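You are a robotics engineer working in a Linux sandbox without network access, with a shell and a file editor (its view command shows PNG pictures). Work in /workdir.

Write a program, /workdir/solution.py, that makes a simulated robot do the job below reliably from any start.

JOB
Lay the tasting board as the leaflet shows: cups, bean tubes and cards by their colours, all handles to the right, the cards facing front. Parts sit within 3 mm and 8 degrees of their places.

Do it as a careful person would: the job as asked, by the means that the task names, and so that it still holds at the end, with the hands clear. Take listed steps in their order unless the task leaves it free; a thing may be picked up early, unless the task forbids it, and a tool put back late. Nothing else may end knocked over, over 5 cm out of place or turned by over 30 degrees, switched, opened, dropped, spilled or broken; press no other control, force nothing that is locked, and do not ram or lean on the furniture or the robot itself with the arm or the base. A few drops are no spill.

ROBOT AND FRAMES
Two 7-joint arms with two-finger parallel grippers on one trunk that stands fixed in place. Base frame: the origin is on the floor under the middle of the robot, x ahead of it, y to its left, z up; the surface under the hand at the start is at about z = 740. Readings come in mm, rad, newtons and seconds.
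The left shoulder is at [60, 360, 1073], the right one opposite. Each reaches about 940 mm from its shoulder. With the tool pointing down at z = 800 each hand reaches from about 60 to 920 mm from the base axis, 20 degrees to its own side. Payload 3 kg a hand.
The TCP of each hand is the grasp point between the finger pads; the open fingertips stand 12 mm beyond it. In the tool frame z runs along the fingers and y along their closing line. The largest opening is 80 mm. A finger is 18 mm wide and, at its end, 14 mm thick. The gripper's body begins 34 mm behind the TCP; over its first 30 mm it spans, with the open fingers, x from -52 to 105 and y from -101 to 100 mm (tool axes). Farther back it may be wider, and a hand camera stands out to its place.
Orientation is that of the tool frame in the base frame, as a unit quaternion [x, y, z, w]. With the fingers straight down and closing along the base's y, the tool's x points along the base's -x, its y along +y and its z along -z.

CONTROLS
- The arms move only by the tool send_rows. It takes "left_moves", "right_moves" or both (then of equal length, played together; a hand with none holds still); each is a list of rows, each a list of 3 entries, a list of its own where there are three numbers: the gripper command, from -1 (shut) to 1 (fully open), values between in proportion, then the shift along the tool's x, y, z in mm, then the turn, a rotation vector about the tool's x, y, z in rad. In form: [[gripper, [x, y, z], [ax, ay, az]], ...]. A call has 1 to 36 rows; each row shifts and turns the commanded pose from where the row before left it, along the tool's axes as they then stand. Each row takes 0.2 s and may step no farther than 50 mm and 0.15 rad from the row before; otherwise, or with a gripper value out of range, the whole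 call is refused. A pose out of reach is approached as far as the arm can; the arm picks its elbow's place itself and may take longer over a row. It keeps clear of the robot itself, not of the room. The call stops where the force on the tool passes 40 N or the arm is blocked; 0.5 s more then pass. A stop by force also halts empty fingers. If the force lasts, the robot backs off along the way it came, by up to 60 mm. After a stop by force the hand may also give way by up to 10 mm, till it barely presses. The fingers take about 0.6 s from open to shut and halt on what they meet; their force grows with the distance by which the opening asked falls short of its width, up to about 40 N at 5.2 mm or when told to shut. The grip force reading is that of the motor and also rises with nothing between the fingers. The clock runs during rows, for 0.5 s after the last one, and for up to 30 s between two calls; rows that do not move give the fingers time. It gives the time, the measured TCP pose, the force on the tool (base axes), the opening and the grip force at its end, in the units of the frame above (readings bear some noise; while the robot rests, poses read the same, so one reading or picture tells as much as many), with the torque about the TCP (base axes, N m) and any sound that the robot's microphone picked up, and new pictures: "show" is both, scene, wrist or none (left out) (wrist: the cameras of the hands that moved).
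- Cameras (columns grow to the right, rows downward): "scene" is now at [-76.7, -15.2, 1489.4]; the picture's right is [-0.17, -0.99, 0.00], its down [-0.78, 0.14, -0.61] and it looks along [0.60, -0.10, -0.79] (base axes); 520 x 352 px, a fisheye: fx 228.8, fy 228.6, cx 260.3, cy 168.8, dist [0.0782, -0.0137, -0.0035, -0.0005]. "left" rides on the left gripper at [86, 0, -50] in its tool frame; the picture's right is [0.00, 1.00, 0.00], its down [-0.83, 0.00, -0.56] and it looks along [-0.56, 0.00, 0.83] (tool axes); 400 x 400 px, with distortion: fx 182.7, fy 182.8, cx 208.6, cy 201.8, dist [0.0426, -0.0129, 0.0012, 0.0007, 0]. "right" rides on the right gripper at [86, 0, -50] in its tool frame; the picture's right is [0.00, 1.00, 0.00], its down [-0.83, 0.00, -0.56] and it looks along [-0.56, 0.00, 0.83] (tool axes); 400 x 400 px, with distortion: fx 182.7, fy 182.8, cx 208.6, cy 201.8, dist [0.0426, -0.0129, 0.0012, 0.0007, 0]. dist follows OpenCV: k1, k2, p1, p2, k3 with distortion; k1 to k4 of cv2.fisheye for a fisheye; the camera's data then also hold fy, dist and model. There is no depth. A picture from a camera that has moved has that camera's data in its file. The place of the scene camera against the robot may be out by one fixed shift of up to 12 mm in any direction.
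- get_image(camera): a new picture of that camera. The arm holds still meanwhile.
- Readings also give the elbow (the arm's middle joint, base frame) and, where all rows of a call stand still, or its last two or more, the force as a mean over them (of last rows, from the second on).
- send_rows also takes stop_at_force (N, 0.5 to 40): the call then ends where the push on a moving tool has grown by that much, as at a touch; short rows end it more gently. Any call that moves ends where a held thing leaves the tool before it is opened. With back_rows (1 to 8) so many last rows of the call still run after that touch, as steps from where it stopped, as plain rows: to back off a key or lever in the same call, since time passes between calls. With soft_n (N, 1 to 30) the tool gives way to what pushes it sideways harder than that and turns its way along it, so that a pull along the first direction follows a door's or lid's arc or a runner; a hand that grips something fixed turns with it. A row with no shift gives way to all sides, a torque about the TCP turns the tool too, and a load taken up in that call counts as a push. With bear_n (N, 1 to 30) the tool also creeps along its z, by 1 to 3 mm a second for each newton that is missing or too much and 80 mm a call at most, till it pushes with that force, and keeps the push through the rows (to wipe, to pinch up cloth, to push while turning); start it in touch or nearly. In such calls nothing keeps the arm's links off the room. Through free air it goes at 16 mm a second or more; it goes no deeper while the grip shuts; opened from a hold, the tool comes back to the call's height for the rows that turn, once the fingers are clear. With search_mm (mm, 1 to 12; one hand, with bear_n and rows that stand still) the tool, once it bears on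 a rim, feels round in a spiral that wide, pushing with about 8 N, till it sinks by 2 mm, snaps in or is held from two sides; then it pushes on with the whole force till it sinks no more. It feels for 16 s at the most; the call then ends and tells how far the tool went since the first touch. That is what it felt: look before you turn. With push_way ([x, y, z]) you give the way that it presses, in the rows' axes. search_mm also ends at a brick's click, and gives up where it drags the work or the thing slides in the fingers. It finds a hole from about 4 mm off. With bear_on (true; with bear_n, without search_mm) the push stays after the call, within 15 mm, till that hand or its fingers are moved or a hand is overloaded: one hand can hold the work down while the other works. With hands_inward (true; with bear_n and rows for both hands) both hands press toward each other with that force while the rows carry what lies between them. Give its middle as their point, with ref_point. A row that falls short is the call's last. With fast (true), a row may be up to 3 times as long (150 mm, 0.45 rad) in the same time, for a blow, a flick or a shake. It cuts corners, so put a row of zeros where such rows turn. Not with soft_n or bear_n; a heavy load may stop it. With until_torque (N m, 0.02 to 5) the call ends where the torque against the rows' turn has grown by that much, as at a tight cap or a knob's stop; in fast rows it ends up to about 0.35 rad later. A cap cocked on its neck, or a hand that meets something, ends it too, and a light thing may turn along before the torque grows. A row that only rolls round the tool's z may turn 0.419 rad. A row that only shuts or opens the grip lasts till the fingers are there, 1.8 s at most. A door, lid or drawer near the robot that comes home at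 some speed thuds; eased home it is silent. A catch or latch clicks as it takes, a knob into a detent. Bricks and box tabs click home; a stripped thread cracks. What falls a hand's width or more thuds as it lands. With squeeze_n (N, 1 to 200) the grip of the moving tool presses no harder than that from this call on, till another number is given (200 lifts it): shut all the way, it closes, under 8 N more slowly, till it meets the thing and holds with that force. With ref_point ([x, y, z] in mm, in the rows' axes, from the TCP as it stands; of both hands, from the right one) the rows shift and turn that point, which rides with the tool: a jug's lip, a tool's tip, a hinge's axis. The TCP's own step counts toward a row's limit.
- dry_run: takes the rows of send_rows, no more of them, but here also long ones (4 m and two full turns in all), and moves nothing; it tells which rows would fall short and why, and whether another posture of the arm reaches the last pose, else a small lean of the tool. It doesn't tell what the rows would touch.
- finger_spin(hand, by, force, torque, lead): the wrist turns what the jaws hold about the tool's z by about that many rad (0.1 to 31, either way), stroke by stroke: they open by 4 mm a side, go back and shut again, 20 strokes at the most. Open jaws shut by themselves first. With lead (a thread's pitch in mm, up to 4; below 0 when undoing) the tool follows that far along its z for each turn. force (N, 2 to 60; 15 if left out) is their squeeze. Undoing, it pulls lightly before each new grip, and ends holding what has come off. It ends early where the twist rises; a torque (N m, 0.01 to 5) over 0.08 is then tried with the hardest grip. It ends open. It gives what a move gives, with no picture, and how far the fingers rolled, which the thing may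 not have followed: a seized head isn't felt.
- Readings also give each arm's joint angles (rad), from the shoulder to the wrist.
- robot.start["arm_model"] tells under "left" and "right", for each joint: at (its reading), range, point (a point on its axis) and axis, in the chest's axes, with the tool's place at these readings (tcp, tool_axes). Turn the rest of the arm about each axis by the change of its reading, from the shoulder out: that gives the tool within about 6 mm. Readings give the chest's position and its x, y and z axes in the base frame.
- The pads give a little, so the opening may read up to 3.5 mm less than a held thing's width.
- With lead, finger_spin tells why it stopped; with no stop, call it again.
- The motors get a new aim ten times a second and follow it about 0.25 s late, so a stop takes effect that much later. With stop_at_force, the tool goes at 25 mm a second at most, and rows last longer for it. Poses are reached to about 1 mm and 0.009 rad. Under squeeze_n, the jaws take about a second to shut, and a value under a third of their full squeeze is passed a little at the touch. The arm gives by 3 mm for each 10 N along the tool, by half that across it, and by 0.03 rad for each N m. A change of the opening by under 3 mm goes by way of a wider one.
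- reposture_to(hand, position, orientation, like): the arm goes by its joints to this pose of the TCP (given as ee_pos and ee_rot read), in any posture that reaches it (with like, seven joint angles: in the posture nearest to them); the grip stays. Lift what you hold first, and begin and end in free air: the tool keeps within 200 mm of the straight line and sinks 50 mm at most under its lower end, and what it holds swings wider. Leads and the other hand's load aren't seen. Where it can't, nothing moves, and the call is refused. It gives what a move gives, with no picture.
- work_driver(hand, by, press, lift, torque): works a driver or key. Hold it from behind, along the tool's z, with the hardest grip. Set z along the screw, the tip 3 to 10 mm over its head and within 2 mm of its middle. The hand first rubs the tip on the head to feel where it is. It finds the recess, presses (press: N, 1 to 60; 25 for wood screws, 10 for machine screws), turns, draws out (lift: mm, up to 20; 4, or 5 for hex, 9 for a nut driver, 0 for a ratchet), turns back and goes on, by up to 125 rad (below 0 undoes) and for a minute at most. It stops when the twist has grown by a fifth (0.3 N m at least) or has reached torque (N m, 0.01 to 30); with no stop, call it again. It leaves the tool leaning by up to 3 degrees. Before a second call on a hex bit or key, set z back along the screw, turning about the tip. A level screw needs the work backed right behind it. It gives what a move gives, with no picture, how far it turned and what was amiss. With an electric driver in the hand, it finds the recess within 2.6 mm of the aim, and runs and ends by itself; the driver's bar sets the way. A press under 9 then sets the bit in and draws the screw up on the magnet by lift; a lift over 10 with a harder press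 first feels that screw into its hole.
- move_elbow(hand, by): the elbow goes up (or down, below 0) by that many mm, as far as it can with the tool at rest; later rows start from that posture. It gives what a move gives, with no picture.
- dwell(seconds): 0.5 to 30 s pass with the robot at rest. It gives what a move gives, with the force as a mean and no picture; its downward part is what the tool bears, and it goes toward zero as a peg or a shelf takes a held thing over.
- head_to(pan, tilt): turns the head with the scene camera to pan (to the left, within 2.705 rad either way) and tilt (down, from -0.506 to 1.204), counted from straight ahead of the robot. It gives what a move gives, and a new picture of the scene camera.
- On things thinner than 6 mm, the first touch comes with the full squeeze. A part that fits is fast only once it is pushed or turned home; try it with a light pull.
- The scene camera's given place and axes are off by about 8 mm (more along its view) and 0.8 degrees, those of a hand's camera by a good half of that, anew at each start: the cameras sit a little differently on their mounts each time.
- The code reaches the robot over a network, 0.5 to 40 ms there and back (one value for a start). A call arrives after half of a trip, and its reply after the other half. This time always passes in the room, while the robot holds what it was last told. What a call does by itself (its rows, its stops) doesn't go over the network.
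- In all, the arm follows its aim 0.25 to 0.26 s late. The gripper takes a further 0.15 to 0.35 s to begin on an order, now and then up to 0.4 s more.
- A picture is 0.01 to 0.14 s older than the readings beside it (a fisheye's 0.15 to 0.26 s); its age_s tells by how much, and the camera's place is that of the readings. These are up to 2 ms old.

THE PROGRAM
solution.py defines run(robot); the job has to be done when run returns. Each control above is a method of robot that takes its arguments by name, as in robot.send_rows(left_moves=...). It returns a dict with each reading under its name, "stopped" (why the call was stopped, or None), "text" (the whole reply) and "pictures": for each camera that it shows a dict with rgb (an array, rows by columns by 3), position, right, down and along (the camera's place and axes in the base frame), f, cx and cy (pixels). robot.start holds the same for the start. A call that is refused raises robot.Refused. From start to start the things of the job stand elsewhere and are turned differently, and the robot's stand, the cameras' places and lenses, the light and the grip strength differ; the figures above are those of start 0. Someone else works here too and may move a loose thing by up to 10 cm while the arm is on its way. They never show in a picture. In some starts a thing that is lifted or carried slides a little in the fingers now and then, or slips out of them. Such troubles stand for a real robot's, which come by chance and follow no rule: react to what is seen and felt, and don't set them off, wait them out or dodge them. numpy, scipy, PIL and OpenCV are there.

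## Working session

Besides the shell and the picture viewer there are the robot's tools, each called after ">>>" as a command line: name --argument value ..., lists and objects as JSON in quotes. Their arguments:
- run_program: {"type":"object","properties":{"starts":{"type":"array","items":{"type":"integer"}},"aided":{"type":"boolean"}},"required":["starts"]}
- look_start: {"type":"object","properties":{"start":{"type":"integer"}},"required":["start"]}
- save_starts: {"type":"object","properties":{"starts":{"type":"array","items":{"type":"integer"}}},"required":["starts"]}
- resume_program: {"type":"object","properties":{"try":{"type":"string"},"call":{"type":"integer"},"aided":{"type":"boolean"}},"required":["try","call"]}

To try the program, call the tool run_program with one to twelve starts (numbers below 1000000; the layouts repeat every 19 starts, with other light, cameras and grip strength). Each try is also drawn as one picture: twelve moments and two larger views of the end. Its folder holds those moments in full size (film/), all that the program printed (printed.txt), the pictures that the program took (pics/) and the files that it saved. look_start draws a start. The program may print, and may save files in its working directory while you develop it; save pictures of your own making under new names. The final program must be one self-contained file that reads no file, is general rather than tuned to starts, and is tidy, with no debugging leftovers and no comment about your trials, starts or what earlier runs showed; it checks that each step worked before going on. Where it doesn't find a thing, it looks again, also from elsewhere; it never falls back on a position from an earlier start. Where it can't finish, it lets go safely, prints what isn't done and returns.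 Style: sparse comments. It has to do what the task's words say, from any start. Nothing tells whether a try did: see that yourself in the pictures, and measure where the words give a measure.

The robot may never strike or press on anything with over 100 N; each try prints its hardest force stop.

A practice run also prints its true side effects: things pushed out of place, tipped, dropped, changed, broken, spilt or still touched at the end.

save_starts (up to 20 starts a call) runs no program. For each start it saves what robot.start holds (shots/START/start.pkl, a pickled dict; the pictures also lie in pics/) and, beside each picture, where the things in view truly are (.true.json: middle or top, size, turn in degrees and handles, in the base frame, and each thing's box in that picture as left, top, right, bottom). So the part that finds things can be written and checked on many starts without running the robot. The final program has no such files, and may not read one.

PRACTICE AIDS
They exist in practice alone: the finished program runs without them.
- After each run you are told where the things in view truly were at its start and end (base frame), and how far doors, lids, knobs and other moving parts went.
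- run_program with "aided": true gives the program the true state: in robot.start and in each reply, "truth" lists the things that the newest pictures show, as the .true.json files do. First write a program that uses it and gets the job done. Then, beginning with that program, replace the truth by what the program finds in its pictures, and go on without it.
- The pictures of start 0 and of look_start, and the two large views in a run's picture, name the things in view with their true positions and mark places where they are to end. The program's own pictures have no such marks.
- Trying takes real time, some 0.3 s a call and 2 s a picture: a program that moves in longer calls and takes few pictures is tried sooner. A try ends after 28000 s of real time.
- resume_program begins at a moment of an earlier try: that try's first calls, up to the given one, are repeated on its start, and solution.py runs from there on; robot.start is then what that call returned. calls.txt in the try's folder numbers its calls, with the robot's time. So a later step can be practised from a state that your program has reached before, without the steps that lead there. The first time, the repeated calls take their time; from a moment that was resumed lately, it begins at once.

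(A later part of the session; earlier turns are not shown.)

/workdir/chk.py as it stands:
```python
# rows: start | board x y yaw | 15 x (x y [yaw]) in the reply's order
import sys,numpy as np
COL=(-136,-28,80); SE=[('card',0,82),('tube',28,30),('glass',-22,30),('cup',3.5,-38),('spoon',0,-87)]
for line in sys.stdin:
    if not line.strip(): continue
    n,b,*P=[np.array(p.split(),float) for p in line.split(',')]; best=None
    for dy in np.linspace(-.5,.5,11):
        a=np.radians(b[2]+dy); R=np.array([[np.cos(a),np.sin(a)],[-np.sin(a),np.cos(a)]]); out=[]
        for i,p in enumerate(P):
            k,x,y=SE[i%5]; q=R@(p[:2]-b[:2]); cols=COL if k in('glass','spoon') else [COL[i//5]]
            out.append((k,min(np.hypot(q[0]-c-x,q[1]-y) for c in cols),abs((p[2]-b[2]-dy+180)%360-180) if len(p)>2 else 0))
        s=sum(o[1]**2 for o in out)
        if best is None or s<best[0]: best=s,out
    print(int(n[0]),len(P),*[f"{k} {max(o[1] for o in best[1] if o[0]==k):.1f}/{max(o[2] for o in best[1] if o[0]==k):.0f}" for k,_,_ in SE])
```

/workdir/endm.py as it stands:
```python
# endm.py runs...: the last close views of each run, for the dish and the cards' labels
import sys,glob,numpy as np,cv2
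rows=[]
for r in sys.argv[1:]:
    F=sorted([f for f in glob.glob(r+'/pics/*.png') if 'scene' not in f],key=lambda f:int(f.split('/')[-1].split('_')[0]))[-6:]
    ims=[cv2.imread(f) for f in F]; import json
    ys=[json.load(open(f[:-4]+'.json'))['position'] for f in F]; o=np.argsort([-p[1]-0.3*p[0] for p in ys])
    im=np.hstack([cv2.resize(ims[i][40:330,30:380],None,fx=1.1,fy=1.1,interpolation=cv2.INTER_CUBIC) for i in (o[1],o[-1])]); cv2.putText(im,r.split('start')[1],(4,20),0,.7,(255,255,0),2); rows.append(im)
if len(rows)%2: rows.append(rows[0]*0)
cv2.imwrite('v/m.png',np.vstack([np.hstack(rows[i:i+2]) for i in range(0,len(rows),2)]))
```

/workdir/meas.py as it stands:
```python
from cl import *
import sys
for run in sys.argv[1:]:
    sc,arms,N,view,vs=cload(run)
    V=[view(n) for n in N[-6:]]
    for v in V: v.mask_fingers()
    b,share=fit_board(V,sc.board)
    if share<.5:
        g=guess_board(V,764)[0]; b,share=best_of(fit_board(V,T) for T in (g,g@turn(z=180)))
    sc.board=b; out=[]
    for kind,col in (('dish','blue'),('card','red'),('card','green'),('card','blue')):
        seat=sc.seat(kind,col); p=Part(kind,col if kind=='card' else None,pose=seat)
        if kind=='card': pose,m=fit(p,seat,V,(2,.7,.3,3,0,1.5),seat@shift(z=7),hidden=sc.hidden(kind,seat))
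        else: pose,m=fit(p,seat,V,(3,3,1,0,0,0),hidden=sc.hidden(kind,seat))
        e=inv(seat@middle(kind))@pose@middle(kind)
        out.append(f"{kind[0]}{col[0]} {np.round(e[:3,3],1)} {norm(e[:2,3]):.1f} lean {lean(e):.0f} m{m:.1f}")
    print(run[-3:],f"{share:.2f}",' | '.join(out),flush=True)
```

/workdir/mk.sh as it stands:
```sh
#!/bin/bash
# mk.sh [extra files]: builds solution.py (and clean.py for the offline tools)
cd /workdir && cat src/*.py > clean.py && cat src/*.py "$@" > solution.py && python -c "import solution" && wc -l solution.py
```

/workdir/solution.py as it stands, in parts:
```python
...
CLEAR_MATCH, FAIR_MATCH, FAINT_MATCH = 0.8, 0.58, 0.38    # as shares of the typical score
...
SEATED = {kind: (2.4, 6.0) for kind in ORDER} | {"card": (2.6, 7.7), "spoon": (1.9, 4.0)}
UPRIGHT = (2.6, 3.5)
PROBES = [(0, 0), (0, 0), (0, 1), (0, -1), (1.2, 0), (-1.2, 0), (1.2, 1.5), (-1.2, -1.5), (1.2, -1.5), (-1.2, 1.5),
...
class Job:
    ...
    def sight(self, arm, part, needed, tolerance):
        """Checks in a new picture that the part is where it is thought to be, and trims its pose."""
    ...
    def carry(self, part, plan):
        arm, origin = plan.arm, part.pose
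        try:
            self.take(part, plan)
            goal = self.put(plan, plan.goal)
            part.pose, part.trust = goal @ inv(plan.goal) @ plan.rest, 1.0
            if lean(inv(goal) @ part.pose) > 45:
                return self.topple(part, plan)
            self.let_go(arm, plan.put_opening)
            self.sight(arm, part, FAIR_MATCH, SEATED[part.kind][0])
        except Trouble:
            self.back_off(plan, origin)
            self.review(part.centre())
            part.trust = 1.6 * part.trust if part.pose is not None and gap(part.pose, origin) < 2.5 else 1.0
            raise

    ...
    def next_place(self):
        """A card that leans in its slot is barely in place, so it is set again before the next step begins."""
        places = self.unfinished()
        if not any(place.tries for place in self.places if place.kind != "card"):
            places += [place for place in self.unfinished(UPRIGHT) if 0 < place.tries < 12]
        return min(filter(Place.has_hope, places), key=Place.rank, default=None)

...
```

```bash
cd /workdir && python - <<'E'
import glob
f=glob.glob('src/h_*.py')[0]; s=open(f).read()
for a,b in (("UPRIGHT = (2.6, 3.5)","UPRIGHT = (2.0, 2.2)"),
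 ("self.sight(arm, part, FAIR_MATCH, SEATED[part.kind][0])",'self.sight(arm, part, FAIR_MATCH, (UPRIGHT if part.kind == "card" else SEATED[part.kind])[0])'),
 ("A card that leans in its slot is barely in place, so","A card that leans in its slot may sag out of place, so")):
    assert s.count(a)==1; s=s.replace(a,b)
open(f,'w').write(s)
E
./mk.sh && diff <(cat old/src_053/*.py) solution.py; rm -rf runs/05[34]*/pics; cp -r src old/src_055; md5sum solution.py
```

```text
1960 solution.py
1519c1519
< UPRIGHT = (2.6, 3.5)
---
> UPRIGHT = (2.0, 2.2)
1778c1778
<             self.sight(arm, part, FAIR_MATCH, SEATED[part.kind][0])
---
>             self.sight(arm, part, FAIR_MATCH, (UPRIGHT if part.kind == "card" else SEATED[part.kind])[0])
1918c1918
<         """A card that leans in its slot is barely in place, so it is set again before the next step begins."""
---
>         """A card that leans in its slot may sag out of place, so it is set again before the next step begins."""
6add7314116fa16f56ec23fdc639fd55  solution.py
```

>>> run_program --starts '[140,141,142,143,152,155]'

```text
start 140: the program ran to its end; ended at 1028 s after 668 calls; force stops 0; side effects: none; picture: runs/055_start140/film.png
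truly, at the start (base frame, mm): tasting board middle [653.0, 21.0, 752.0], turned -93.0 degrees; red origin card middle [617.0, -268.0, 779.0], turned -90.0 degrees; red bean tube middle [728.0, -347.0, 791.0], turned -90.0 degrees; small water glass middle [524.0, 309.0, 784.0], turned -85.0 degrees; red tasting cup middle [700.0, 428.0, 774.0], turned -65.0 degrees; tasting spoon middle [505.0, -407.0, 759.0], turned 0.0 degrees; green origin card middle [737.0, -268.0, 779.0], turned -90.0 degrees; green bean tube middle [518.0, -348.0, 791.0], turned -90.0 degrees; small water glass middle [622.0, 318.0, 784.0], turned 156.0 degrees; green tasting cup middle [512.0, 410.0, 774.0], turned -100.0 degrees; tasting spoon middle [623.0, -406.0, 759.0], turned 0.0 degrees; blue origin card middle [497.0, -269.0, 779.0], turned -90.0 degrees; blue bean tube middle [623.0, -347.0, 791.0], turned -90.0 degrees; small water glass middle [478.0, 194.0, 776.0], turned -15.0 degrees; blue tasting cup middle [611.0, 420.0, 774.0], turned -50.0 degrees; tasting spoon middle [741.0, -406.0, 759.0], turned 0.0 degrees
truly, at the end (base frame, mm): tasting board middle [653.0, 21.0, 752.0], turned -93.0 degrees; red origin card middle [741.0, 153.0, 781.0], turned -92.0 degrees; red bean tube middle [687.0, 127.0, 789.0], turned -47.0 degrees; small water glass middle [681.0, -38.0, 790.0], turned -118.0 degrees; red tasting cup middle [621.0, 156.0, 780.0], turned -92.0 degrees; tasting spoon middle [568.0, 53.0, 764.0], turned -93.0 degrees; green origin card middle [736.0, 45.0, 781.0], turned -93.0 degrees; green bean tube middle [683.0, 20.0, 789.0], turned -62.0 degrees; small water glass middle [689.0, 177.0, 790.0], turned 137.0 degrees; green tasting cup middle [616.0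, 48.0, 780.0], turned -93.0 degrees; tasting spoon middle [571.0, 161.0, 764.0], turned -92.0 degrees; blue origin card middle [731.0, -63.0, 781.0], turned -92.0 degrees; blue bean tube middle [679.0, -89.0, 789.0], turned -62.0 degrees; small water glass middle [685.0, 70.0, 790.0], turned -17.0 degrees; blue tasting cup middle [611.0, -60.0, 780.0], turned -93.0 degrees; tasting spoon middle [563.0, -54.0, 764.0], turned -93.0 degrees
the red card may not be where it should be
the spoon may not be where it should be
The board is laid.

start 141: the program ran to its end; ended at 1290 s after 833 calls; force stops 0; side effects: none; picture: runs/055_start141/film.png
truly, at the start (base frame, mm): tasting board middle [494.0, -56.0, 752.0], turned -90.0 degrees; red origin card middle [490.0, -316.0, 779.0], turned -90.0 degrees; red bean tube middle [580.0, -412.0, 791.0], turned -126.0 degrees; small water glass middle [408.0, 230.0, 784.0], turned -35.0 degrees; red tasting cup middle [546.0, 352.0, 774.0], turned -68.0 degrees; tasting spoon middle [377.0, -454.0, 759.0], turned 0.0 degrees; green origin card middle [610.0, -316.0, 779.0], turned -90.0 degrees; green bean tube middle [390.0, -395.0, 791.0], turned -90.0 degrees; small water glass middle [337.0, -90.0, 776.0], turned 173.0 degrees; green tasting cup middle [357.0, 344.0, 774.0], turned -103.0 degrees; tasting spoon middle [495.0, -454.0, 759.0], turned 0.0 degrees; blue origin card middle [370.0, -316.0, 779.0], turned -90.0 degrees; blue bean tube middle [495.0, -395.0, 791.0], turned -90.0 degrees; small water glass middle [719.0, 215.0, 776.0], turned -127.0 degrees; blue tasting cup middle [456.0, 350.0, 774.0], turned -53.0 degrees; tasting spoon middle [613.0, -454.0, 759.0],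 turned 0.0 degrees
truly, at the end (base frame, mm): tasting board middle [494.0, -56.0, 752.0], turned -90.0 degrees; red origin card middle [576.0, 81.0, 781.0], turned -90.0 degrees; red bean tube middle [524.0, 52.0, 789.0], turned -81.0 degrees; small water glass middle [523.0, -113.0, 790.0], turned -70.0 degrees; red tasting cup middle [456.0, 78.0, 780.0], turned -91.0 degrees; tasting spoon middle [407.0, 80.0, 764.0], turned -90.0 degrees; green origin card middle [576.0, -27.0, 781.0], turned -90.0 degrees; green bean tube middle [524.0, -56.0, 789.0], turned -45.0 degrees; small water glass middle [524.0, -5.0, 790.0], turned 173.0 degrees; green tasting cup middle [456.0, -30.0, 780.0], turned -91.0 degrees; tasting spoon middle [407.0, -27.0, 764.0], turned -90.0 degrees; blue origin card middle [576.0, -136.0, 781.0], turned -90.0 degrees; blue bean tube middle [524.0, -163.0, 789.0], turned -60.0 degrees; small water glass middle [525.0, 103.0, 790.0], turned -142.0 degrees; blue tasting cup middle [456.0, -138.0, 780.0], turned -90.0 degrees; tasting spoon middle [407.0, -135.0, 764.0], turned -91.0 degrees
The board is laid.

start 142: the program ran to its end; ended at 951 s after 626 calls; force stops 0; side effects: none; picture: runs/055_start142/film.png
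truly, at the start (base frame, mm): tasting board middle [481.0, -7.0, 752.0], turned -90.0 degrees; red origin card middle [490.0, -266.0, 779.0], turned -90.0 degrees; red bean tube middle [600.0, -345.0, 791.0], turned -90.0 degrees; small water glass middle [309.0, 294.0, 784.0], turned 57.0 degrees; red tasting cup middle [534.0, 402.0, 774.0], turned -70.0 degrees; tasting spoon middle [377.0, -404.0, 759.0], turned 0.0 degrees; green origin card middle [610.0, -266.0, 779.0], turned -90.0 degrees; green bean tube middle [390.0, -345.0, 791.0], turned -90.0 degrees; small water glass middle [318.0, 146.0, 776.0], turned -6.0 degrees; green tasting cup middle [345.0, 403.0, 774.0], turned -105.0 degrees; tasting spoon middle [495.0, -404.0, 759.0], turned 0.0 degrees; blue origin card middle [370.0, -266.0, 779.0], turned -90.0 degrees; blue bean tube middle [495.0, -345.0, 791.0], turned -90.0 degrees; small water glass middle [694.0, 282.0, 776.0], turned -170.0 degrees; blue tasting cup middle [444.0, 403.0, 774.0], turned -55.0 degrees; tasting spoon middle [613.0, -404.0, 759.0], turned 0.0 degrees
truly, at the end (base frame, mm): tasting board middle [481.0, -7.0, 752.0], turned -90.0 degrees; red origin card middle [562.0, 129.0, 781.0], turned -90.0 degrees; red bean tube middle [510.0, 101.0, 789.0], turned -45.0 degrees; small water glass middle [510.0, -65.0, 790.0], turned 11.0 degrees; red tasting cup middle [443.0, 126.0, 780.0], turned -89.0 degrees; tasting spoon middle [395.0, 131.0, 764.0], turned -91.0 degrees; green origin card middle [562.0, 21.0, 781.0], turned -90.0 degrees; green bean tube middle [510.0, -7.0, 789.0], turned -60.0 degrees; small water glass middle [510.0, 152.0, 790.0], turned 9.0 degrees; green tasting cup middle [443.0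, 18.0, 780.0], turned -90.0 degrees; tasting spoon middle [394.0, 23.0, 764.0], turned -91.0 degrees; blue origin card middle [562.0, -86.0, 781.0], turned -90.0 degrees; blue bean tube middle [510.0, -114.0, 789.0], turned -60.0 degrees; small water glass middle [511.0, 44.0, 790.0], turned 161.0 degrees; blue tasting cup middle [443.0, -90.0, 780.0], turned -90.0 degrees; tasting spoon middle [394.0, -87.0, 764.0], turned -90.0 degrees
the spoon may not be where it should be
The board is laid.

start 143: the program ran to its end; ended at 1279 s after 858 calls; force stops 0; side effects: none; picture: runs/055_start143/film.png
truly, at the start (base frame, mm): tasting board middle [610.0, -40.0, 752.0], turned -90.0 degrees; red origin card middle [600.0, -322.0, 779.0], turned -89.0 degrees; red bean tube middle [711.0, -398.0, 791.0], turned -89.0 degrees; small water glass middle [485.0, 207.0, 784.0], turned 15.0 degrees; red tasting cup middle [660.0, 337.0, 774.0], turned -73.0 degrees; tasting spoon middle [490.0, -463.0, 759.0], turned 1.0 degrees; green origin card middle [720.0, -319.0, 779.0], turned -89.0 degrees; green bean tube middle [501.0, -403.0, 791.0], turned -89.0 degrees; small water glass middle [427.0, -9.0, 776.0], turned 26.0 degrees; green tasting cup middle [471.0, 347.0, 774.0], turned -108.0 degrees; tasting spoon middle [608.0, -460.0, 759.0], turned 1.0 degrees; blue origin card middle [480.0, -325.0, 779.0], turned -89.0 degrees; blue bean tube middle [606.0, -401.0, 791.0], turned -89.0 degrees; small water glass middle [631.0, 236.0, 784.0], turned -93.0 degrees; blue tasting cup middle [570.0, 343.0, 774.0], turned -58.0 degrees; tasting spoon middle [726.0, -457.0, 759.0], turned 1.0 degrees
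truly, at the end (base frame, mm): tasting board middle [610.0, -40.0, 752.0], turned -90.0 degrees; red origin card middle [692.0, 97.0, 781.0], turned -90.0 degrees; red bean tube middle [640.0, 68.0, 789.0], turned -43.0 degrees; small water glass middle [639.0, -97.0, 790.0], turned 0.0 degrees; red tasting cup middle [572.0, 93.0, 780.0], turned -90.0 degrees; tasting spoon middle [523.0, 97.0, 764.0], turned -90.0 degrees; green origin card middle [692.0, -12.0, 781.0], turned -90.0 degrees; green bean tube middle [641.0, -40.0, 789.0], turned -58.0 degrees; small water glass middle [640.0, 10.0, 790.0], turned 41.0 degrees; green tasting cup middle [572.0, -15.0, 780.0], turned -90.0 degrees; tasting spoon middle [524.0, -11.0, 764.0], turned -89.0 degrees; blue origin card middle [692.0, -119.0, 781.0], turned -90.0 degrees; blue bean tube middle [640.0, -149.0, 789.0], turned -58.0 degrees; small water glass middle [640.0, 119.0, 790.0], turned -108.0 degrees; blue tasting cup middle [572.0, -122.0, 780.0], turned -90.0 degrees; tasting spoon middle [524.0, -120.0, 764.0], turned -91.0 degrees
the red card may not be where it should be
the green card may not be where it should be
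the blue cup may not be where it should be
the spoon may not be where it should be
The board is laid.

start 152: the program ran to its end; ended at 868 s after 581 calls; force stops 0; side effects: none; picture: runs/055_start152/film.png
truly, at the start (base frame, mm): tasting board middle [592.0, -52.0, 752.0], turned -89.0 degrees; red origin card middle [590.0, -316.0, 779.0], turned -90.0 degrees; red bean tube middle [700.0, -395.0, 791.0], turned -90.0 degrees; small water glass middle [622.0, 220.0, 784.0], turned 174.0 degrees; red tasting cup middle [683.0, 354.0, 774.0], turned 35.0 degrees; tasting spoon middle [477.0, -454.0, 759.0], turned 0.0 degrees; green origin card middle [710.0, -316.0, 779.0], turned -90.0 degrees; green bean tube middle [490.0, -395.0, 791.0], turned -90.0 degrees; small water glass middle [698.0, 260.0, 784.0], turned -35.0 degrees; green tasting cup middle [471.0, 371.0, 774.0], turned -108.0 degrees; tasting spoon middle [595.0, -454.0, 759.0], turned 0.0 degrees; blue origin card middle [470.0, -316.0, 779.0], turned -90.0 degrees; blue bean tube middle [595.0, -395.0, 791.0], turned -90.0 degrees; small water glass middle [436.0, 152.0, 776.0], turned -162.0 degrees; blue tasting cup middle [570.0, 368.0, 774.0], turned -58.0 degrees; tasting spoon middle [713.0, -454.0, 759.0], turned 0.0 degrees
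truly, at the end (base frame, mm): tasting board middle [592.0, -52.0, 752.0], turned -89.0 degrees; red origin card middle [671.0, 85.0, 781.0], turned -89.0 degrees; red bean tube middle [619.0, 57.0, 789.0], turned -44.0 degrees; small water glass middle [619.0, 107.0, 790.0], turned 161.0 degrees; red tasting cup middle [551.0, 81.0, 780.0], turned -90.0 degrees; tasting spoon middle [503.0, 82.0, 764.0], turned -90.0 degrees; green origin card middle [673.0, -22.0, 781.0], turned -88.0 degrees; green bean tube middle [621.0, -51.0, 789.0], turned -59.0 degrees; small water glass middle [622.0, -109.0, 790.0], turned -65.0 degrees; green tasting cup middle [553.0, -27.0, 780.0], turned -89.0 degrees; tasting spoon middle [504.0, -26.0, 764.0], turned -90.0 degrees; blue origin card middle [675.0, -131.0, 781.0], turned -89.0 degrees; blue bean tube middle [624.0, -160.0, 789.0], turned -74.0 degrees; small water glass middle [621.0, -1.0, 790.0], turned -175.0 degrees; blue tasting cup middle [555.0, -135.0, 780.0], turned -89.0 degrees; tasting spoon middle [506.0, -134.0, 764.0], turned -89.0 degrees
The board is laid.

start 155: the program ran to its end; ended at 1429 s after 935 calls; force stops 0; side effects: none; picture: runs/055_start155/film.png
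truly, at the start (base frame, mm): tasting board middle [591.0, 111.0, 752.0], turned -92.0 degrees; red origin card middle [576.0, -171.0, 779.0], turned -87.0 degrees; red bean tube middle [690.0, -243.0, 791.0], turned -87.0 degrees; small water glass middle [429.0, 253.0, 776.0], turned 164.0 degrees; red tasting cup middle [661.0, 494.0, 774.0], turned -69.0 degrees; tasting spoon middle [471.0, -315.0, 759.0], turned 3.0 degrees; green origin card middle [695.0, -164.0, 779.0], turned -87.0 degrees; green bean tube middle [480.0, -256.0, 791.0], turned -87.0 degrees; small water glass middle [695.0, 376.0, 784.0], turned 64.0 degrees; green tasting cup middle [472.0, 489.0, 774.0], turned -104.0 degrees; tasting spoon middle [589.0, -308.0, 759.0], turned 3.0 degrees; blue origin card middle [456.0, -178.0, 779.0], turned -87.0 degrees; blue bean tube middle [585.0, -249.0, 791.0], turned -87.0 degrees; small water glass middle [438.0, 382.0, 784.0], turned 109.0 degrees; blue tasting cup middle [572.0, 492.0, 774.0], turned -54.0 degrees; tasting spoon middle [707.0, -301.0, 759.0], turned 3.0 degrees
truly, at the end (base frame, mm): tasting board middle [591.0, 111.0, 752.0], turned -92.0 degrees; red origin card middle [679.0, 243.0, 781.0], turned -92.0 degrees; red bean tube middle [626.0, 218.0, 789.0], turned -59.0 degrees; small water glass middle [624.0, 160.0, 790.0], turned 162.0 degrees; red tasting cup middle [559.0, 245.0, 780.0], turned -93.0 degrees; tasting spoon middle [505.0, 142.0, 764.0], turned -93.0 degrees; green origin card middle [674.0, 136.0, 781.0], turned -92.0 degrees; green bean tube middle [622.0, 110.0, 789.0], turned -59.0 degrees; small water glass middle [628.0, 267.0, 790.0], turned 47.0 degrees; green tasting cup middle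 [554.0, 138.0, 780.0], turned -92.0 degrees; tasting spoon middle [510.0, 250.0, 764.0], turned -92.0 degrees; blue origin card middle [669.0, 28.0, 781.0], turned -93.0 degrees; blue bean tube middle [617.0, 2.0, 789.0], turned -59.0 degrees; small water glass middle [619.0, 52.0, 790.0], turned -23.0 degrees; blue tasting cup middle [549.0, 30.0, 780.0], turned -93.0 degrees; tasting spoon middle [501.0, 36.0, 764.0], turned -92.0 degrees
the left hand holds nothing
the left arm stopped: stopped in row 13 (left hand): the held thing left the tool; the commanded pose is now the measured one
The board is laid.
```

```bash
cd /workdir && export OMP_NUM_THREADS=1 && python chk.py <<'E'
140,653 21 -93,741 153 -92,687 127,681 -38,621 156 -92,568 53 -93,736 45 -93,683 20,689 177,616 48 -93,571 161 -92,731 -63 -92,679 -89,685 70,611 -60 -93,563 -54 -93
141,494 -56 -90,576 81 -90,524 52,523 -113,456 78 -91,407 80 -90,576 -27 -90,524 -56,524 -5,456 -30 -91,407 -27 -90,576 -136 -90,524 -163,525 103,456 -138 -90,407 -135 -91
142,481 -7 -90,562 129 -90,510 101,510 -65,443 126 -89,395 131 -91,562 21 -90,510 -7,510 152,443 18 -90,394 23 -91,562 -86 -90,510 -114,511 44,443 -90 -90,394 -87 -90
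143,610 -40 -90,692 97 -90,640 68,639 -97,572 93 -90,523 97 -90,692 -12 -90,641 -40,640 10,572 -15 -90,524 -11 -89,692 -119 -90,640 -149,640 119,572 -122 -90,524 -120 -91
152,592 -52 -89,671 85 -89,619 57,619 107,551 81 -90,503 82 -90,673 -22 -88,621 -51,622 -109,553 -27 -89,504 -26 -90,675 -131 -89,624 -160,621 -1,555 -135 -89,506 -134 -89
155,591 111 -92,679 243 -92,626 218,624 160,559 245 -93,505 142 -93,674 136 -92,622 110,628 267,554 138 -92,510 250 -92,669 28 -93,617 2,619 52,549 30 -93,501 36 -92
E
python endm.py runs/055_start1*
(timeout 100 python meas.py 055_start14{0,1,2} > /tmp/a 2>&1 & timeout 100 python meas.py 055_start1{43,52,55} > /tmp/b 2>&1; wait); cat /tmp/a /tmp/b
```

```text
140 15 card 0.7/0 tube 1.1/0 glass 1.0/0 cup 1.0/0 spoon 1.2/0
141 15 card 1.2/0 tube 1.1/0 glass 1.4/0 cup 1.5/1 spoon 0.9/1
142 15 card 1.4/0 tube 1.3/0 glass 1.7/0 cup 0.5/1 spoon 2.0/1
143 15 card 1.0/0 tube 1.0/0 glass 1.4/0 cup 1.5/0 spoon 1.4/1
152 15 card 0.8/1 tube 1.1/0 glass 1.2/0 cup 1.4/1 spoon 0.7/1
155 15 card 0.7/0 tube 1.1/0 glass 0.9/0 cup 0.9/0 spoon 1.2/0
140 0.73 db [-0.8 -0.2  1.4] 0.8 lean 0 m1.6 | cr [1.2 0.3 0.2] 1.2 lean 0 m1.0 | cg [ 0.  -0.3  0.1] 0.3 lean 0 m0.6 | cb [ 0.7 -0.   0.2] 0.7 lean 1 m0.6
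141 0.73 db [-0.4 -0.3  0.5] 0.5 lean 0 m1.7 | cr [-0.1 -0.2 -0. ] 0.2 lean 1 m0.9 | cg [-0.2  0.1 -0.1] 0.2 lean 0 m0.7 | cb [ 0.3  0.  -0.2] 0.3 lean 0 m0.8
142 0.75 db [-0.4 -0.   0.8] 0.4 lean 0 m1.6 | cr [ 0.6 -0.1 -0. ] 0.6 lean 1 m0.9 | cg [ 0.3 -0.4 -0. ] 0.5 lean 0 m0.7 | cb [-0.4 -0.4 -0.1] 0.5 lean 0 m0.6
143 0.76 db [-0.1  0.2  0.4] 0.2 lean 0 m1.5 | cr [-0.8 -0.2  0.1] 0.8 lean 0 m1.0 | cg [-0.5 -0.3 -0.1] 0.6 lean 0 m0.9 | cb [-0.4 -0.3 -0.1] 0.5 lean 0 m1.0
152 0.74 db [ 0.1 -0.6  0.3] 0.6 lean 0 m1.7 | cr [ 0.6 -0.   0.1] 0.6 lean 0 m1.0 | cg [-0.9  0.  -0.1] 0.9 lean 0 m0.8 | cb [ 0.5 -0.2  0.1] 0.6 lean 0 m0.9
155 0.76 db [-0.1  0.3  0.7] 0.3 lean 0 m1.8 | cr [-0.2  0.2  0. ] 0.3 lean 0 m0.8 | cg [-0.9 -0.3 -0. ] 1.0 lean 0 m0.7 | cb [-0.1 -0.3 -0.1] 0.3 lean 0 m0.7
```

>>> run_program --starts '[144,145,147,165]'

```text
start 144: the program ran to its end; ended at 941 s after 621 calls; force stops 0; side effects: none; picture: runs/056_start144/film.png
truly, at the start (base frame, mm): tasting board middle [664.0, -95.0, 752.0], turned -91.0 degrees; red origin card middle [630.0, -361.0, 779.0], turned -92.0 degrees; red bean tube middle [738.0, -443.0, 791.0], turned -92.0 degrees; small water glass middle [534.0, 392.0, 776.0], turned 161.0 degrees; red tasting cup middle [709.0, 282.0, 774.0], turned -69.0 degrees; tasting spoon middle [513.0, -496.0, 759.0], turned -2.0 degrees; green origin card middle [750.0, -364.0, 779.0], turned -92.0 degrees; green bean tube middle [528.0, -437.0, 791.0], turned -92.0 degrees; small water glass middle [812.0, 211.0, 784.0], turned 39.0 degrees; green tasting cup middle [520.0, 277.0, 774.0], turned -104.0 degrees; tasting spoon middle [631.0, -499.0, 759.0], turned -2.0 degrees; blue origin card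 middle [510.0, -358.0, 779.0], turned -92.0 degrees; blue bean tube middle [633.0, -440.0, 791.0], turned -92.0 degrees; small water glass middle [722.0, 154.0, 784.0], turned -8.0 degrees; blue tasting cup middle [619.0, 281.0, 774.0], turned -54.0 degrees; tasting spoon middle [749.0, -502.0, 759.0], turned -2.0 degrees
truly, at the end (base frame, mm): tasting board middle [664.0, -95.0, 752.0], turned -91.0 degrees; red origin card middle [748.0, 40.0, 781.0], turned -91.0 degrees; red bean tube middle [696.0, 14.0, 789.0], turned -48.0 degrees; small water glass middle [694.0, -154.0, 790.0], turned 115.0 degrees; red tasting cup middle [628.0, 39.0, 780.0], turned -91.0 degrees; tasting spoon middle [580.0, 43.0, 764.0], turned -91.0 degrees; green origin card middle [747.0, -69.0, 781.0], turned -91.0 degrees; green bean tube middle [695.0, -96.0, 789.0], turned -63.0 degrees; small water glass middle [695.0, -46.0, 790.0], turned 7.0 degrees; green tasting cup middle [627.0, -69.0, 780.0], turned -91.0 degrees; tasting spoon middle [578.0, -66.0, 764.0], turned -91.0 degrees; blue origin card middle [745.0, -175.0, 781.0], turned -91.0 degrees; blue bean tube middle [691.0, -203.0, 789.0], turned -63.0 degrees; small water glass middle [697.0, 63.0, 790.0], turned -23.0 degrees; blue tasting cup middle [625.0, -177.0, 780.0], turned -91.0 degrees; tasting spoon middle [575.0, -174.0, 764.0], turned -91.0 degrees
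the right hand holds nothing
the right arm stopped: stopped in row 8 (right hand): the held thing left the tool; the commanded pose is now the measured one
The board is laid.

start 145: the program ran to its end; ended at 1181 s after 781 calls; force stops 0; side effects: none; picture: runs/056_start145/film.png
truly, at the start (base frame, mm): tasting board middle [513.0, 4.0, 752.0], turned -84.0 degrees; red origin card middle [528.0, -272.0, 779.0], turned -87.0 degrees; red bean tube middle [642.0, -345.0, 791.0], turned -87.0 degrees; small water glass middle [788.0, 359.0, 762.0], turned -83.0 degrees; red tasting cup middle [610.0, 394.0, 774.0], turned -70.0 degrees; tasting spoon middle [422.0, -416.0, 759.0], turned 3.0 degrees; green origin card middle [648.0, -266.0, 779.0], turned -87.0 degrees; green bean tube middle [432.0, -356.0, 791.0], turned -87.0 degrees; small water glass middle [470.0, 581.0, 776.0], turned -165.0 degrees; green tasting cup middle [421.0, 393.0, 774.0], turned -105.0 degrees; tasting spoon middle [540.0, -410.0, 759.0], turned 3.0 degrees; blue origin card middle [408.0, -278.0, 779.0], turned -87.0 degrees; blue bean tube middle [537.0, -351.0, 791.0], turned -87.0 degrees; small water glass middle [610.0, 286.0, 784.0], turned -74.0 degrees; blue tasting cup middle [520.0, 395.0, 774.0], turned -55.0 degrees; tasting spoon middle [658.0, -404.0, 759.0], turned 3.0 degrees
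truly, at the end (base frame, mm): tasting board middle [513.0, 4.0, 752.0], turned -84.0 degrees; red origin card middle [581.0, 146.0, 781.0], turned -85.0 degrees; red bean tube middle [531.0, 114.0, 789.0], turned -37.0 degrees; small water glass middle [549.0, -51.0, 790.0], turned -42.0 degrees; red tasting cup middle [462.0, 133.0, 780.0], turned -84.0 degrees; tasting spoon middle [414.0, 132.0, 764.0], turned -84.0 degrees; green origin card middle [591.0, 39.0, 781.0], turned -84.0 degrees; green bean tube middle [543.0, 6.0, 789.0], turned -51.0 degrees; small water glass middle [537.0, 56.0, 790.0], turned 141.0 degrees; green tasting cup middle [472.0, 25.0, 780.0], turned -85.0 degrees; tasting spoon middle [424.0, 24.0, 764.0], turned -85.0 degrees; blue origin card middle [602.0, -67.0, 781.0], turned -84.0 degrees; blue bean tube middle [553.0, -100.0, 789.0], turned -66.0 degrees; small water glass middle [527.0, 164.0, 790.0], turned -98.0 degrees; blue tasting cup middle [483.0, -82.0, 780.0], turned -84.0 degrees; tasting spoon middle [435.0, -84.0, 764.0], turned -84.0 degrees
the glass may not be where it should be
the spoon may not be where it should be
the spoon may not be where it should be
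The board is laid.

start 147: the program ran to its end; ended at 1024 s after 661 calls; force stops 0; side effects: none; picture: runs/056_start147/film.png
truly, at the start (base frame, mm): tasting board middle [610.0, -40.0, 752.0], turned -90.0 degrees; red origin card middle [595.0, -311.0, 779.0], turned -93.0 degrees; red bean tube middle [701.0, -395.0, 791.0], turned -93.0 degrees; small water glass middle [448.0, -131.0, 776.0], turned 161.0 degrees; red tasting cup middle [682.0, 349.0, 774.0], turned -68.0 degrees; tasting spoon middle [475.0, -443.0, 759.0], turned -3.0 degrees; green origin card middle [715.0, -317.0, 779.0], turned -93.0 degrees; green bean tube middle [491.0, -385.0, 791.0], turned -93.0 degrees; small water glass middle [814.0, 217.0, 776.0], turned -65.0 degrees; green tasting cup middle [472.0, 366.0, 774.0], turned 143.0 degrees; tasting spoon middle [593.0, -449.0, 759.0], turned -3.0 degrees; blue origin card middle [475.0, -305.0, 779.0], turned -93.0 degrees; blue bean tube middle [596.0, -390.0, 791.0], turned -93.0 degrees; small water glass middle [444.0, 66.0, 776.0], turned 23.0 degrees; blue tasting cup middle [592.0, 347.0, 774.0], turned -53.0 degrees; tasting spoon middle [711.0, -455.0, 759.0], turned -3.0 degrees
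truly, at the end (base frame, mm): tasting board middle [610.0, -40.0, 752.0], turned -90.0 degrees; red origin card middle [692.0, 96.0, 781.0], turned -90.0 degrees; red bean tube middle [640.0, 68.0, 789.0], turned -48.0 degrees; small water glass middle [640.0, -98.0, 790.0], turned 146.0 degrees; red tasting cup middle [572.0, 94.0, 780.0], turned -90.0 degrees; tasting spoon middle [523.0, 98.0, 764.0], turned -90.0 degrees; green origin card middle [692.0, -12.0, 781.0], turned -90.0 degrees; green bean tube middle [640.0, -40.0, 789.0], turned -63.0 degrees; small water glass middle [640.0, 119.0, 790.0], turned -80.0 degrees; green tasting cup middle [572.0, -15.0, 780.0], turned -90.0 degrees; tasting spoon middle [524.0, -11.0, 764.0], turned -89.0 degrees; blue origin card middle [692.0, -120.0, 781.0], turned -90.0 degrees; blue bean tube middle [641.0, -148.0, 789.0], turned -63.0 degrees; small water glass middle [641.0, 10.0, 790.0], turned 38.0 degrees; blue tasting cup middle [573.0, -123.0, 780.0], turned -90.0 degrees; tasting spoon middle [524.0, -119.0, 764.0], turned -90.0 degrees
the left hand holds nothing
the left arm stopped: stopped in row 6 (left hand): the held thing left the tool; the commanded pose is now the measured one
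The board is laid.

start 165: the program ran to its end; ended at 994 s after 650 calls; force stops 0; side effects: none; picture: runs/056_start165/film.png
truly, at the start (base frame, mm): tasting board middle [530.0, 118.0, 752.0], turned 98.0 degrees; red origin card middle [475.0, -164.0, 779.0], turned -93.0 degrees; red bean tube middle [581.0, -248.0, 791.0], turned -93.0 degrees; small water glass middle [334.0, 236.0, 776.0], turned -109.0 degrees; red tasting cup middle [560.0, 494.0, 774.0], turned -70.0 degrees; tasting spoon middle [356.0, -297.0, 759.0], turned -3.0 degrees; green origin card middle [595.0, -169.0, 779.0], turned -93.0 degrees; green bean tube middle [371.0, -238.0, 791.0], turned -93.0 degrees; small water glass middle [719.0, 493.0, 776.0], turned -139.0 degrees; green tasting cup middle [371.0, 494.0, 774.0], turned -105.0 degrees; tasting spoon middle [474.0, -302.0, 759.0], turned -3.0 degrees; blue origin card middle [355.0, -159.0, 779.0], turned -93.0 degrees; blue bean tube middle [476.0, -243.0, 791.0], turned -93.0 degrees; small water glass middle [343.0, 76.0, 776.0], turned 118.0 degrees; blue tasting cup middle [470.0, 495.0, 774.0], turned -55.0 degrees; tasting spoon middle [591.0, -307.0, 759.0], turned -3.0 degrees
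truly, at the end (base frame, mm): tasting board middle [530.0, 118.0, 752.0], turned 98.0 degrees; red origin card middle [467.0, -27.0, 781.0], turned 98.0 degrees; red bean tube middle [515.0, 8.0, 789.0], turned -82.0 degrees; small water glass middle [507.0, 65.0, 790.0], turned -116.0 degrees; red tasting cup middle [585.0, -9.0, 780.0], turned 97.0 degrees; tasting spoon middle [605.0, 209.0, 764.0], turned 99.0 degrees; green origin card middle [453.0, 80.0, 781.0], turned 98.0 degrees; green bean tube middle [501.0, 115.0, 789.0], turned -70.0 degrees; small water glass middle [492.0, 172.0, 790.0], turned -176.0 degrees; green tasting cup middle [571.0, 98.0, 780.0], turned 96.0 degrees; tasting spoon middle [619.0, 102.0, 764.0], turned 98.0 degrees; blue origin card middle [438.0, 187.0, 781.0], turned 98.0 degrees; blue bean tube middle [485.0, 222.0, 789.0], turned -54.0 degrees; small water glass middle [522.0, -42.0, 790.0], turned 127.0 degrees; blue tasting cup middle [556.0, 205.0, 780.0], turned 98.0 degrees; tasting spoon middle [634.0, -4.0, 764.0], turned 98.0 degrees
the right hand holds nothing
the right arm stopped: stopped in row 8 (right hand): the held thing left the tool; the commanded pose is now the measured one
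The board is laid.
```

```bash
cd /workdir && export OMP_NUM_THREADS=1 && python chk.py <<'E'
144,664 -95 -91,748 40 -91,696 14,694 -154,628 39 -91,580 43 -91,747 -69 -91,695 -96,695 -46,627 -69 -91,578 -66 -91,745 -175 -91,691 -203,697 63,625 -177 -91,575 -174 -91
145,513 4 -84,581 146 -85,531 114,549 -51,462 133 -84,414 132 -84,591 39 -84,543 6,537 56,472 25 -85,424 24 -85,602 -67 -84,553 -100,527 164,483 -82 -84,435 -84 -84
147,610 -40 -90,692 96 -90,640 68,640 -98,572 94 -90,523 98 -90,692 -12 -90,640 -40,640 119,572 -15 -90,524 -11 -89,692 -120 -90,641 -148,641 10,573 -123 -90,524 -119 -90
165,530 118 98,467 -27 98,515 8,507 65,585 -9 97,605 209 99,453 80 98,501 115,492 172,571 98 96,619 102 98,438 187 98,485 222,522 -42,556 205 98,634 -4 98
E
python endm.py runs/055_start1* runs/056_start1*
(timeout 100 python meas.py 056_start14{4,5} > /tmp/a 2>&1 & timeout 100 python meas.py 056_start1{47,65} > /tmp/b 2>&1; wait); cat /tmp/a /tmp/b; md5sum solution.py runs/056_start165/solution.py runs/055_start140/solution.py; grep -n "^import\|^from\|truth\|open(\|imwrite" solution.py
```

```text
144 15 card 1.5/0 tube 1.5/0 glass 1.1/0 cup 1.0/0 spoon 0.8/0
145 15 card 1.4/1 tube 1.4/0 glass 1.2/0 cup 0.9/1 spoon 1.4/1
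147 15 card 0.3/0 tube 1.2/0 glass 1.1/0 cup 1.5/0 spoon 1.9/1
165 15 card 0.9/0 tube 1.3/0 glass 0.8/0 cup 1.0/2 spoon 1.2/1
144 0.77 db [-0.2  0.3  0.7] 0.4 lean 0 m1.8 | cr [-0.4 -0.4  0.1] 0.6 lean 0 m1.1 | cg [0.3 0.1 0. ] 0.3 lean 0 m1.0 | cb [-0.7 -0.2  0.1] 0.7 lean 0 m1.1
145 0.75 db [-0.3  0.4  0.7] 0.5 lean 0 m1.7 | cr [0.9 0.  0.1] 0.9 lean 0 m0.8 | cg [ 0.8 -0.4  0.1] 0.9 lean 0 m0.7 | cb [-1.4 -0.4  0. ] 1.5 lean 0 m0.7
147 0.76 db [-0.7  0.4  0.7] 0.8 lean 0 m1.7 | cr [ 0.8 -0.1 -0. ] 0.8 lean 0 m0.9 | cg [ 0.4 -0.1 -0.1] 0.4 lean 0 m1.0 | cb [ 0.3 -0.4  0.1] 0.5 lean 0 m1.0
165 0.77 db [-0.3 -0.2  0.5] 0.3 lean 0 m1.8 | cr [ 0.4 -0.4 -0.1] 0.6 lean 1 m1.1 | cg [ 0.4 -0.5 -0.1] 0.7 lean 0 m1.1 | cb [-0.5 -0.6 -0.1] 0.7 lean 0 m1.1
6add7314116fa16f56ec23fdc639fd55  solution.py
6add7314116fa16f56ec23fdc639fd55  runs/056_start165/solution.py
6add7314116fa16f56ec23fdc639fd55  runs/055_start140/solution.py
6:import itertools
7:from contextlib import suppress
8:from dataclasses import dataclass
9:from functools import cached_property, partial
11:import cv2
12:import numpy as np
13:from scipy import ndimage
14:from scipy.optimize import least_squares
15:from scipy.spatial import cKDTree
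16:from scipy.spatial.transform import Rotation
```

View /workdir/v/m.png

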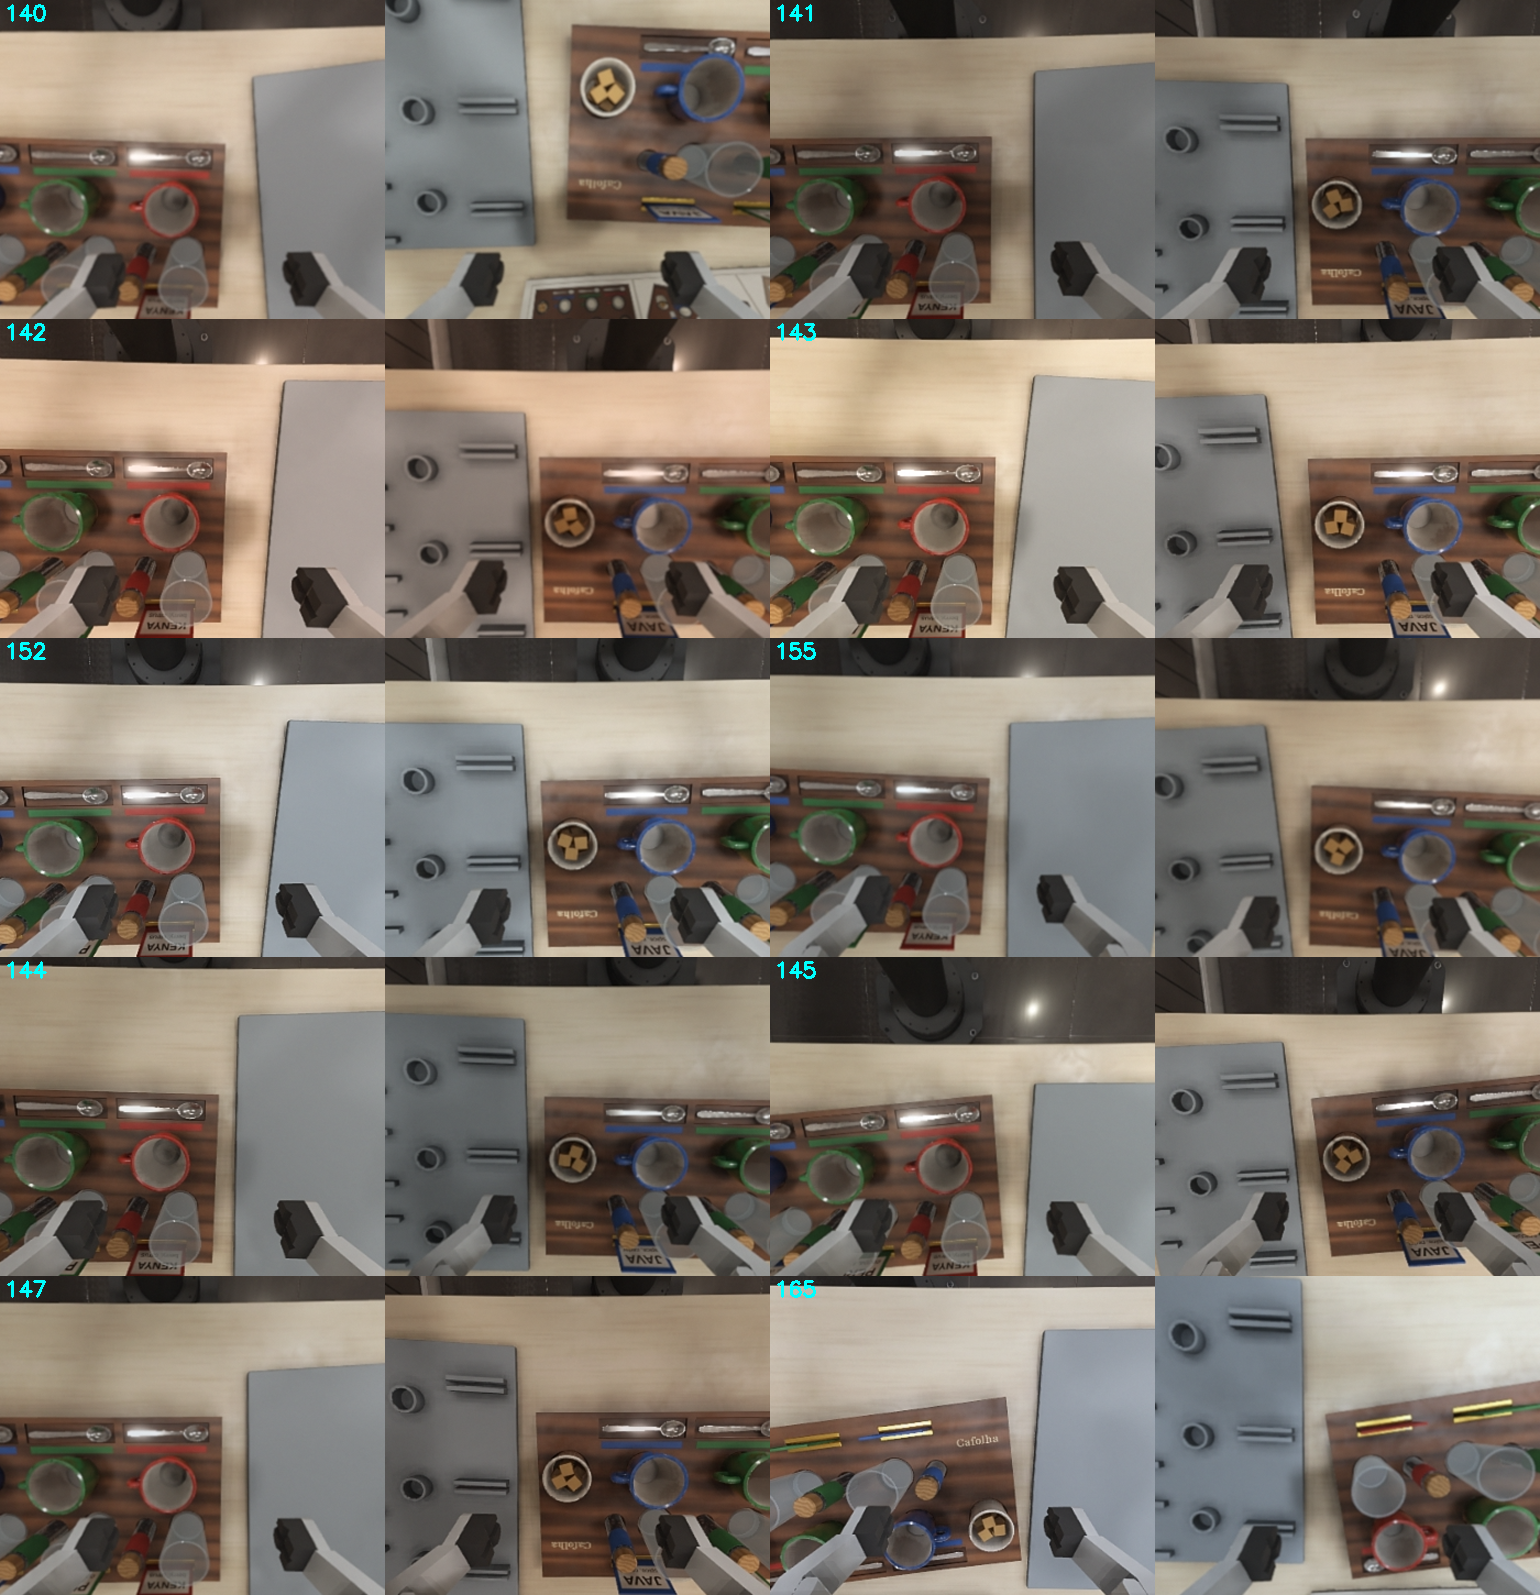

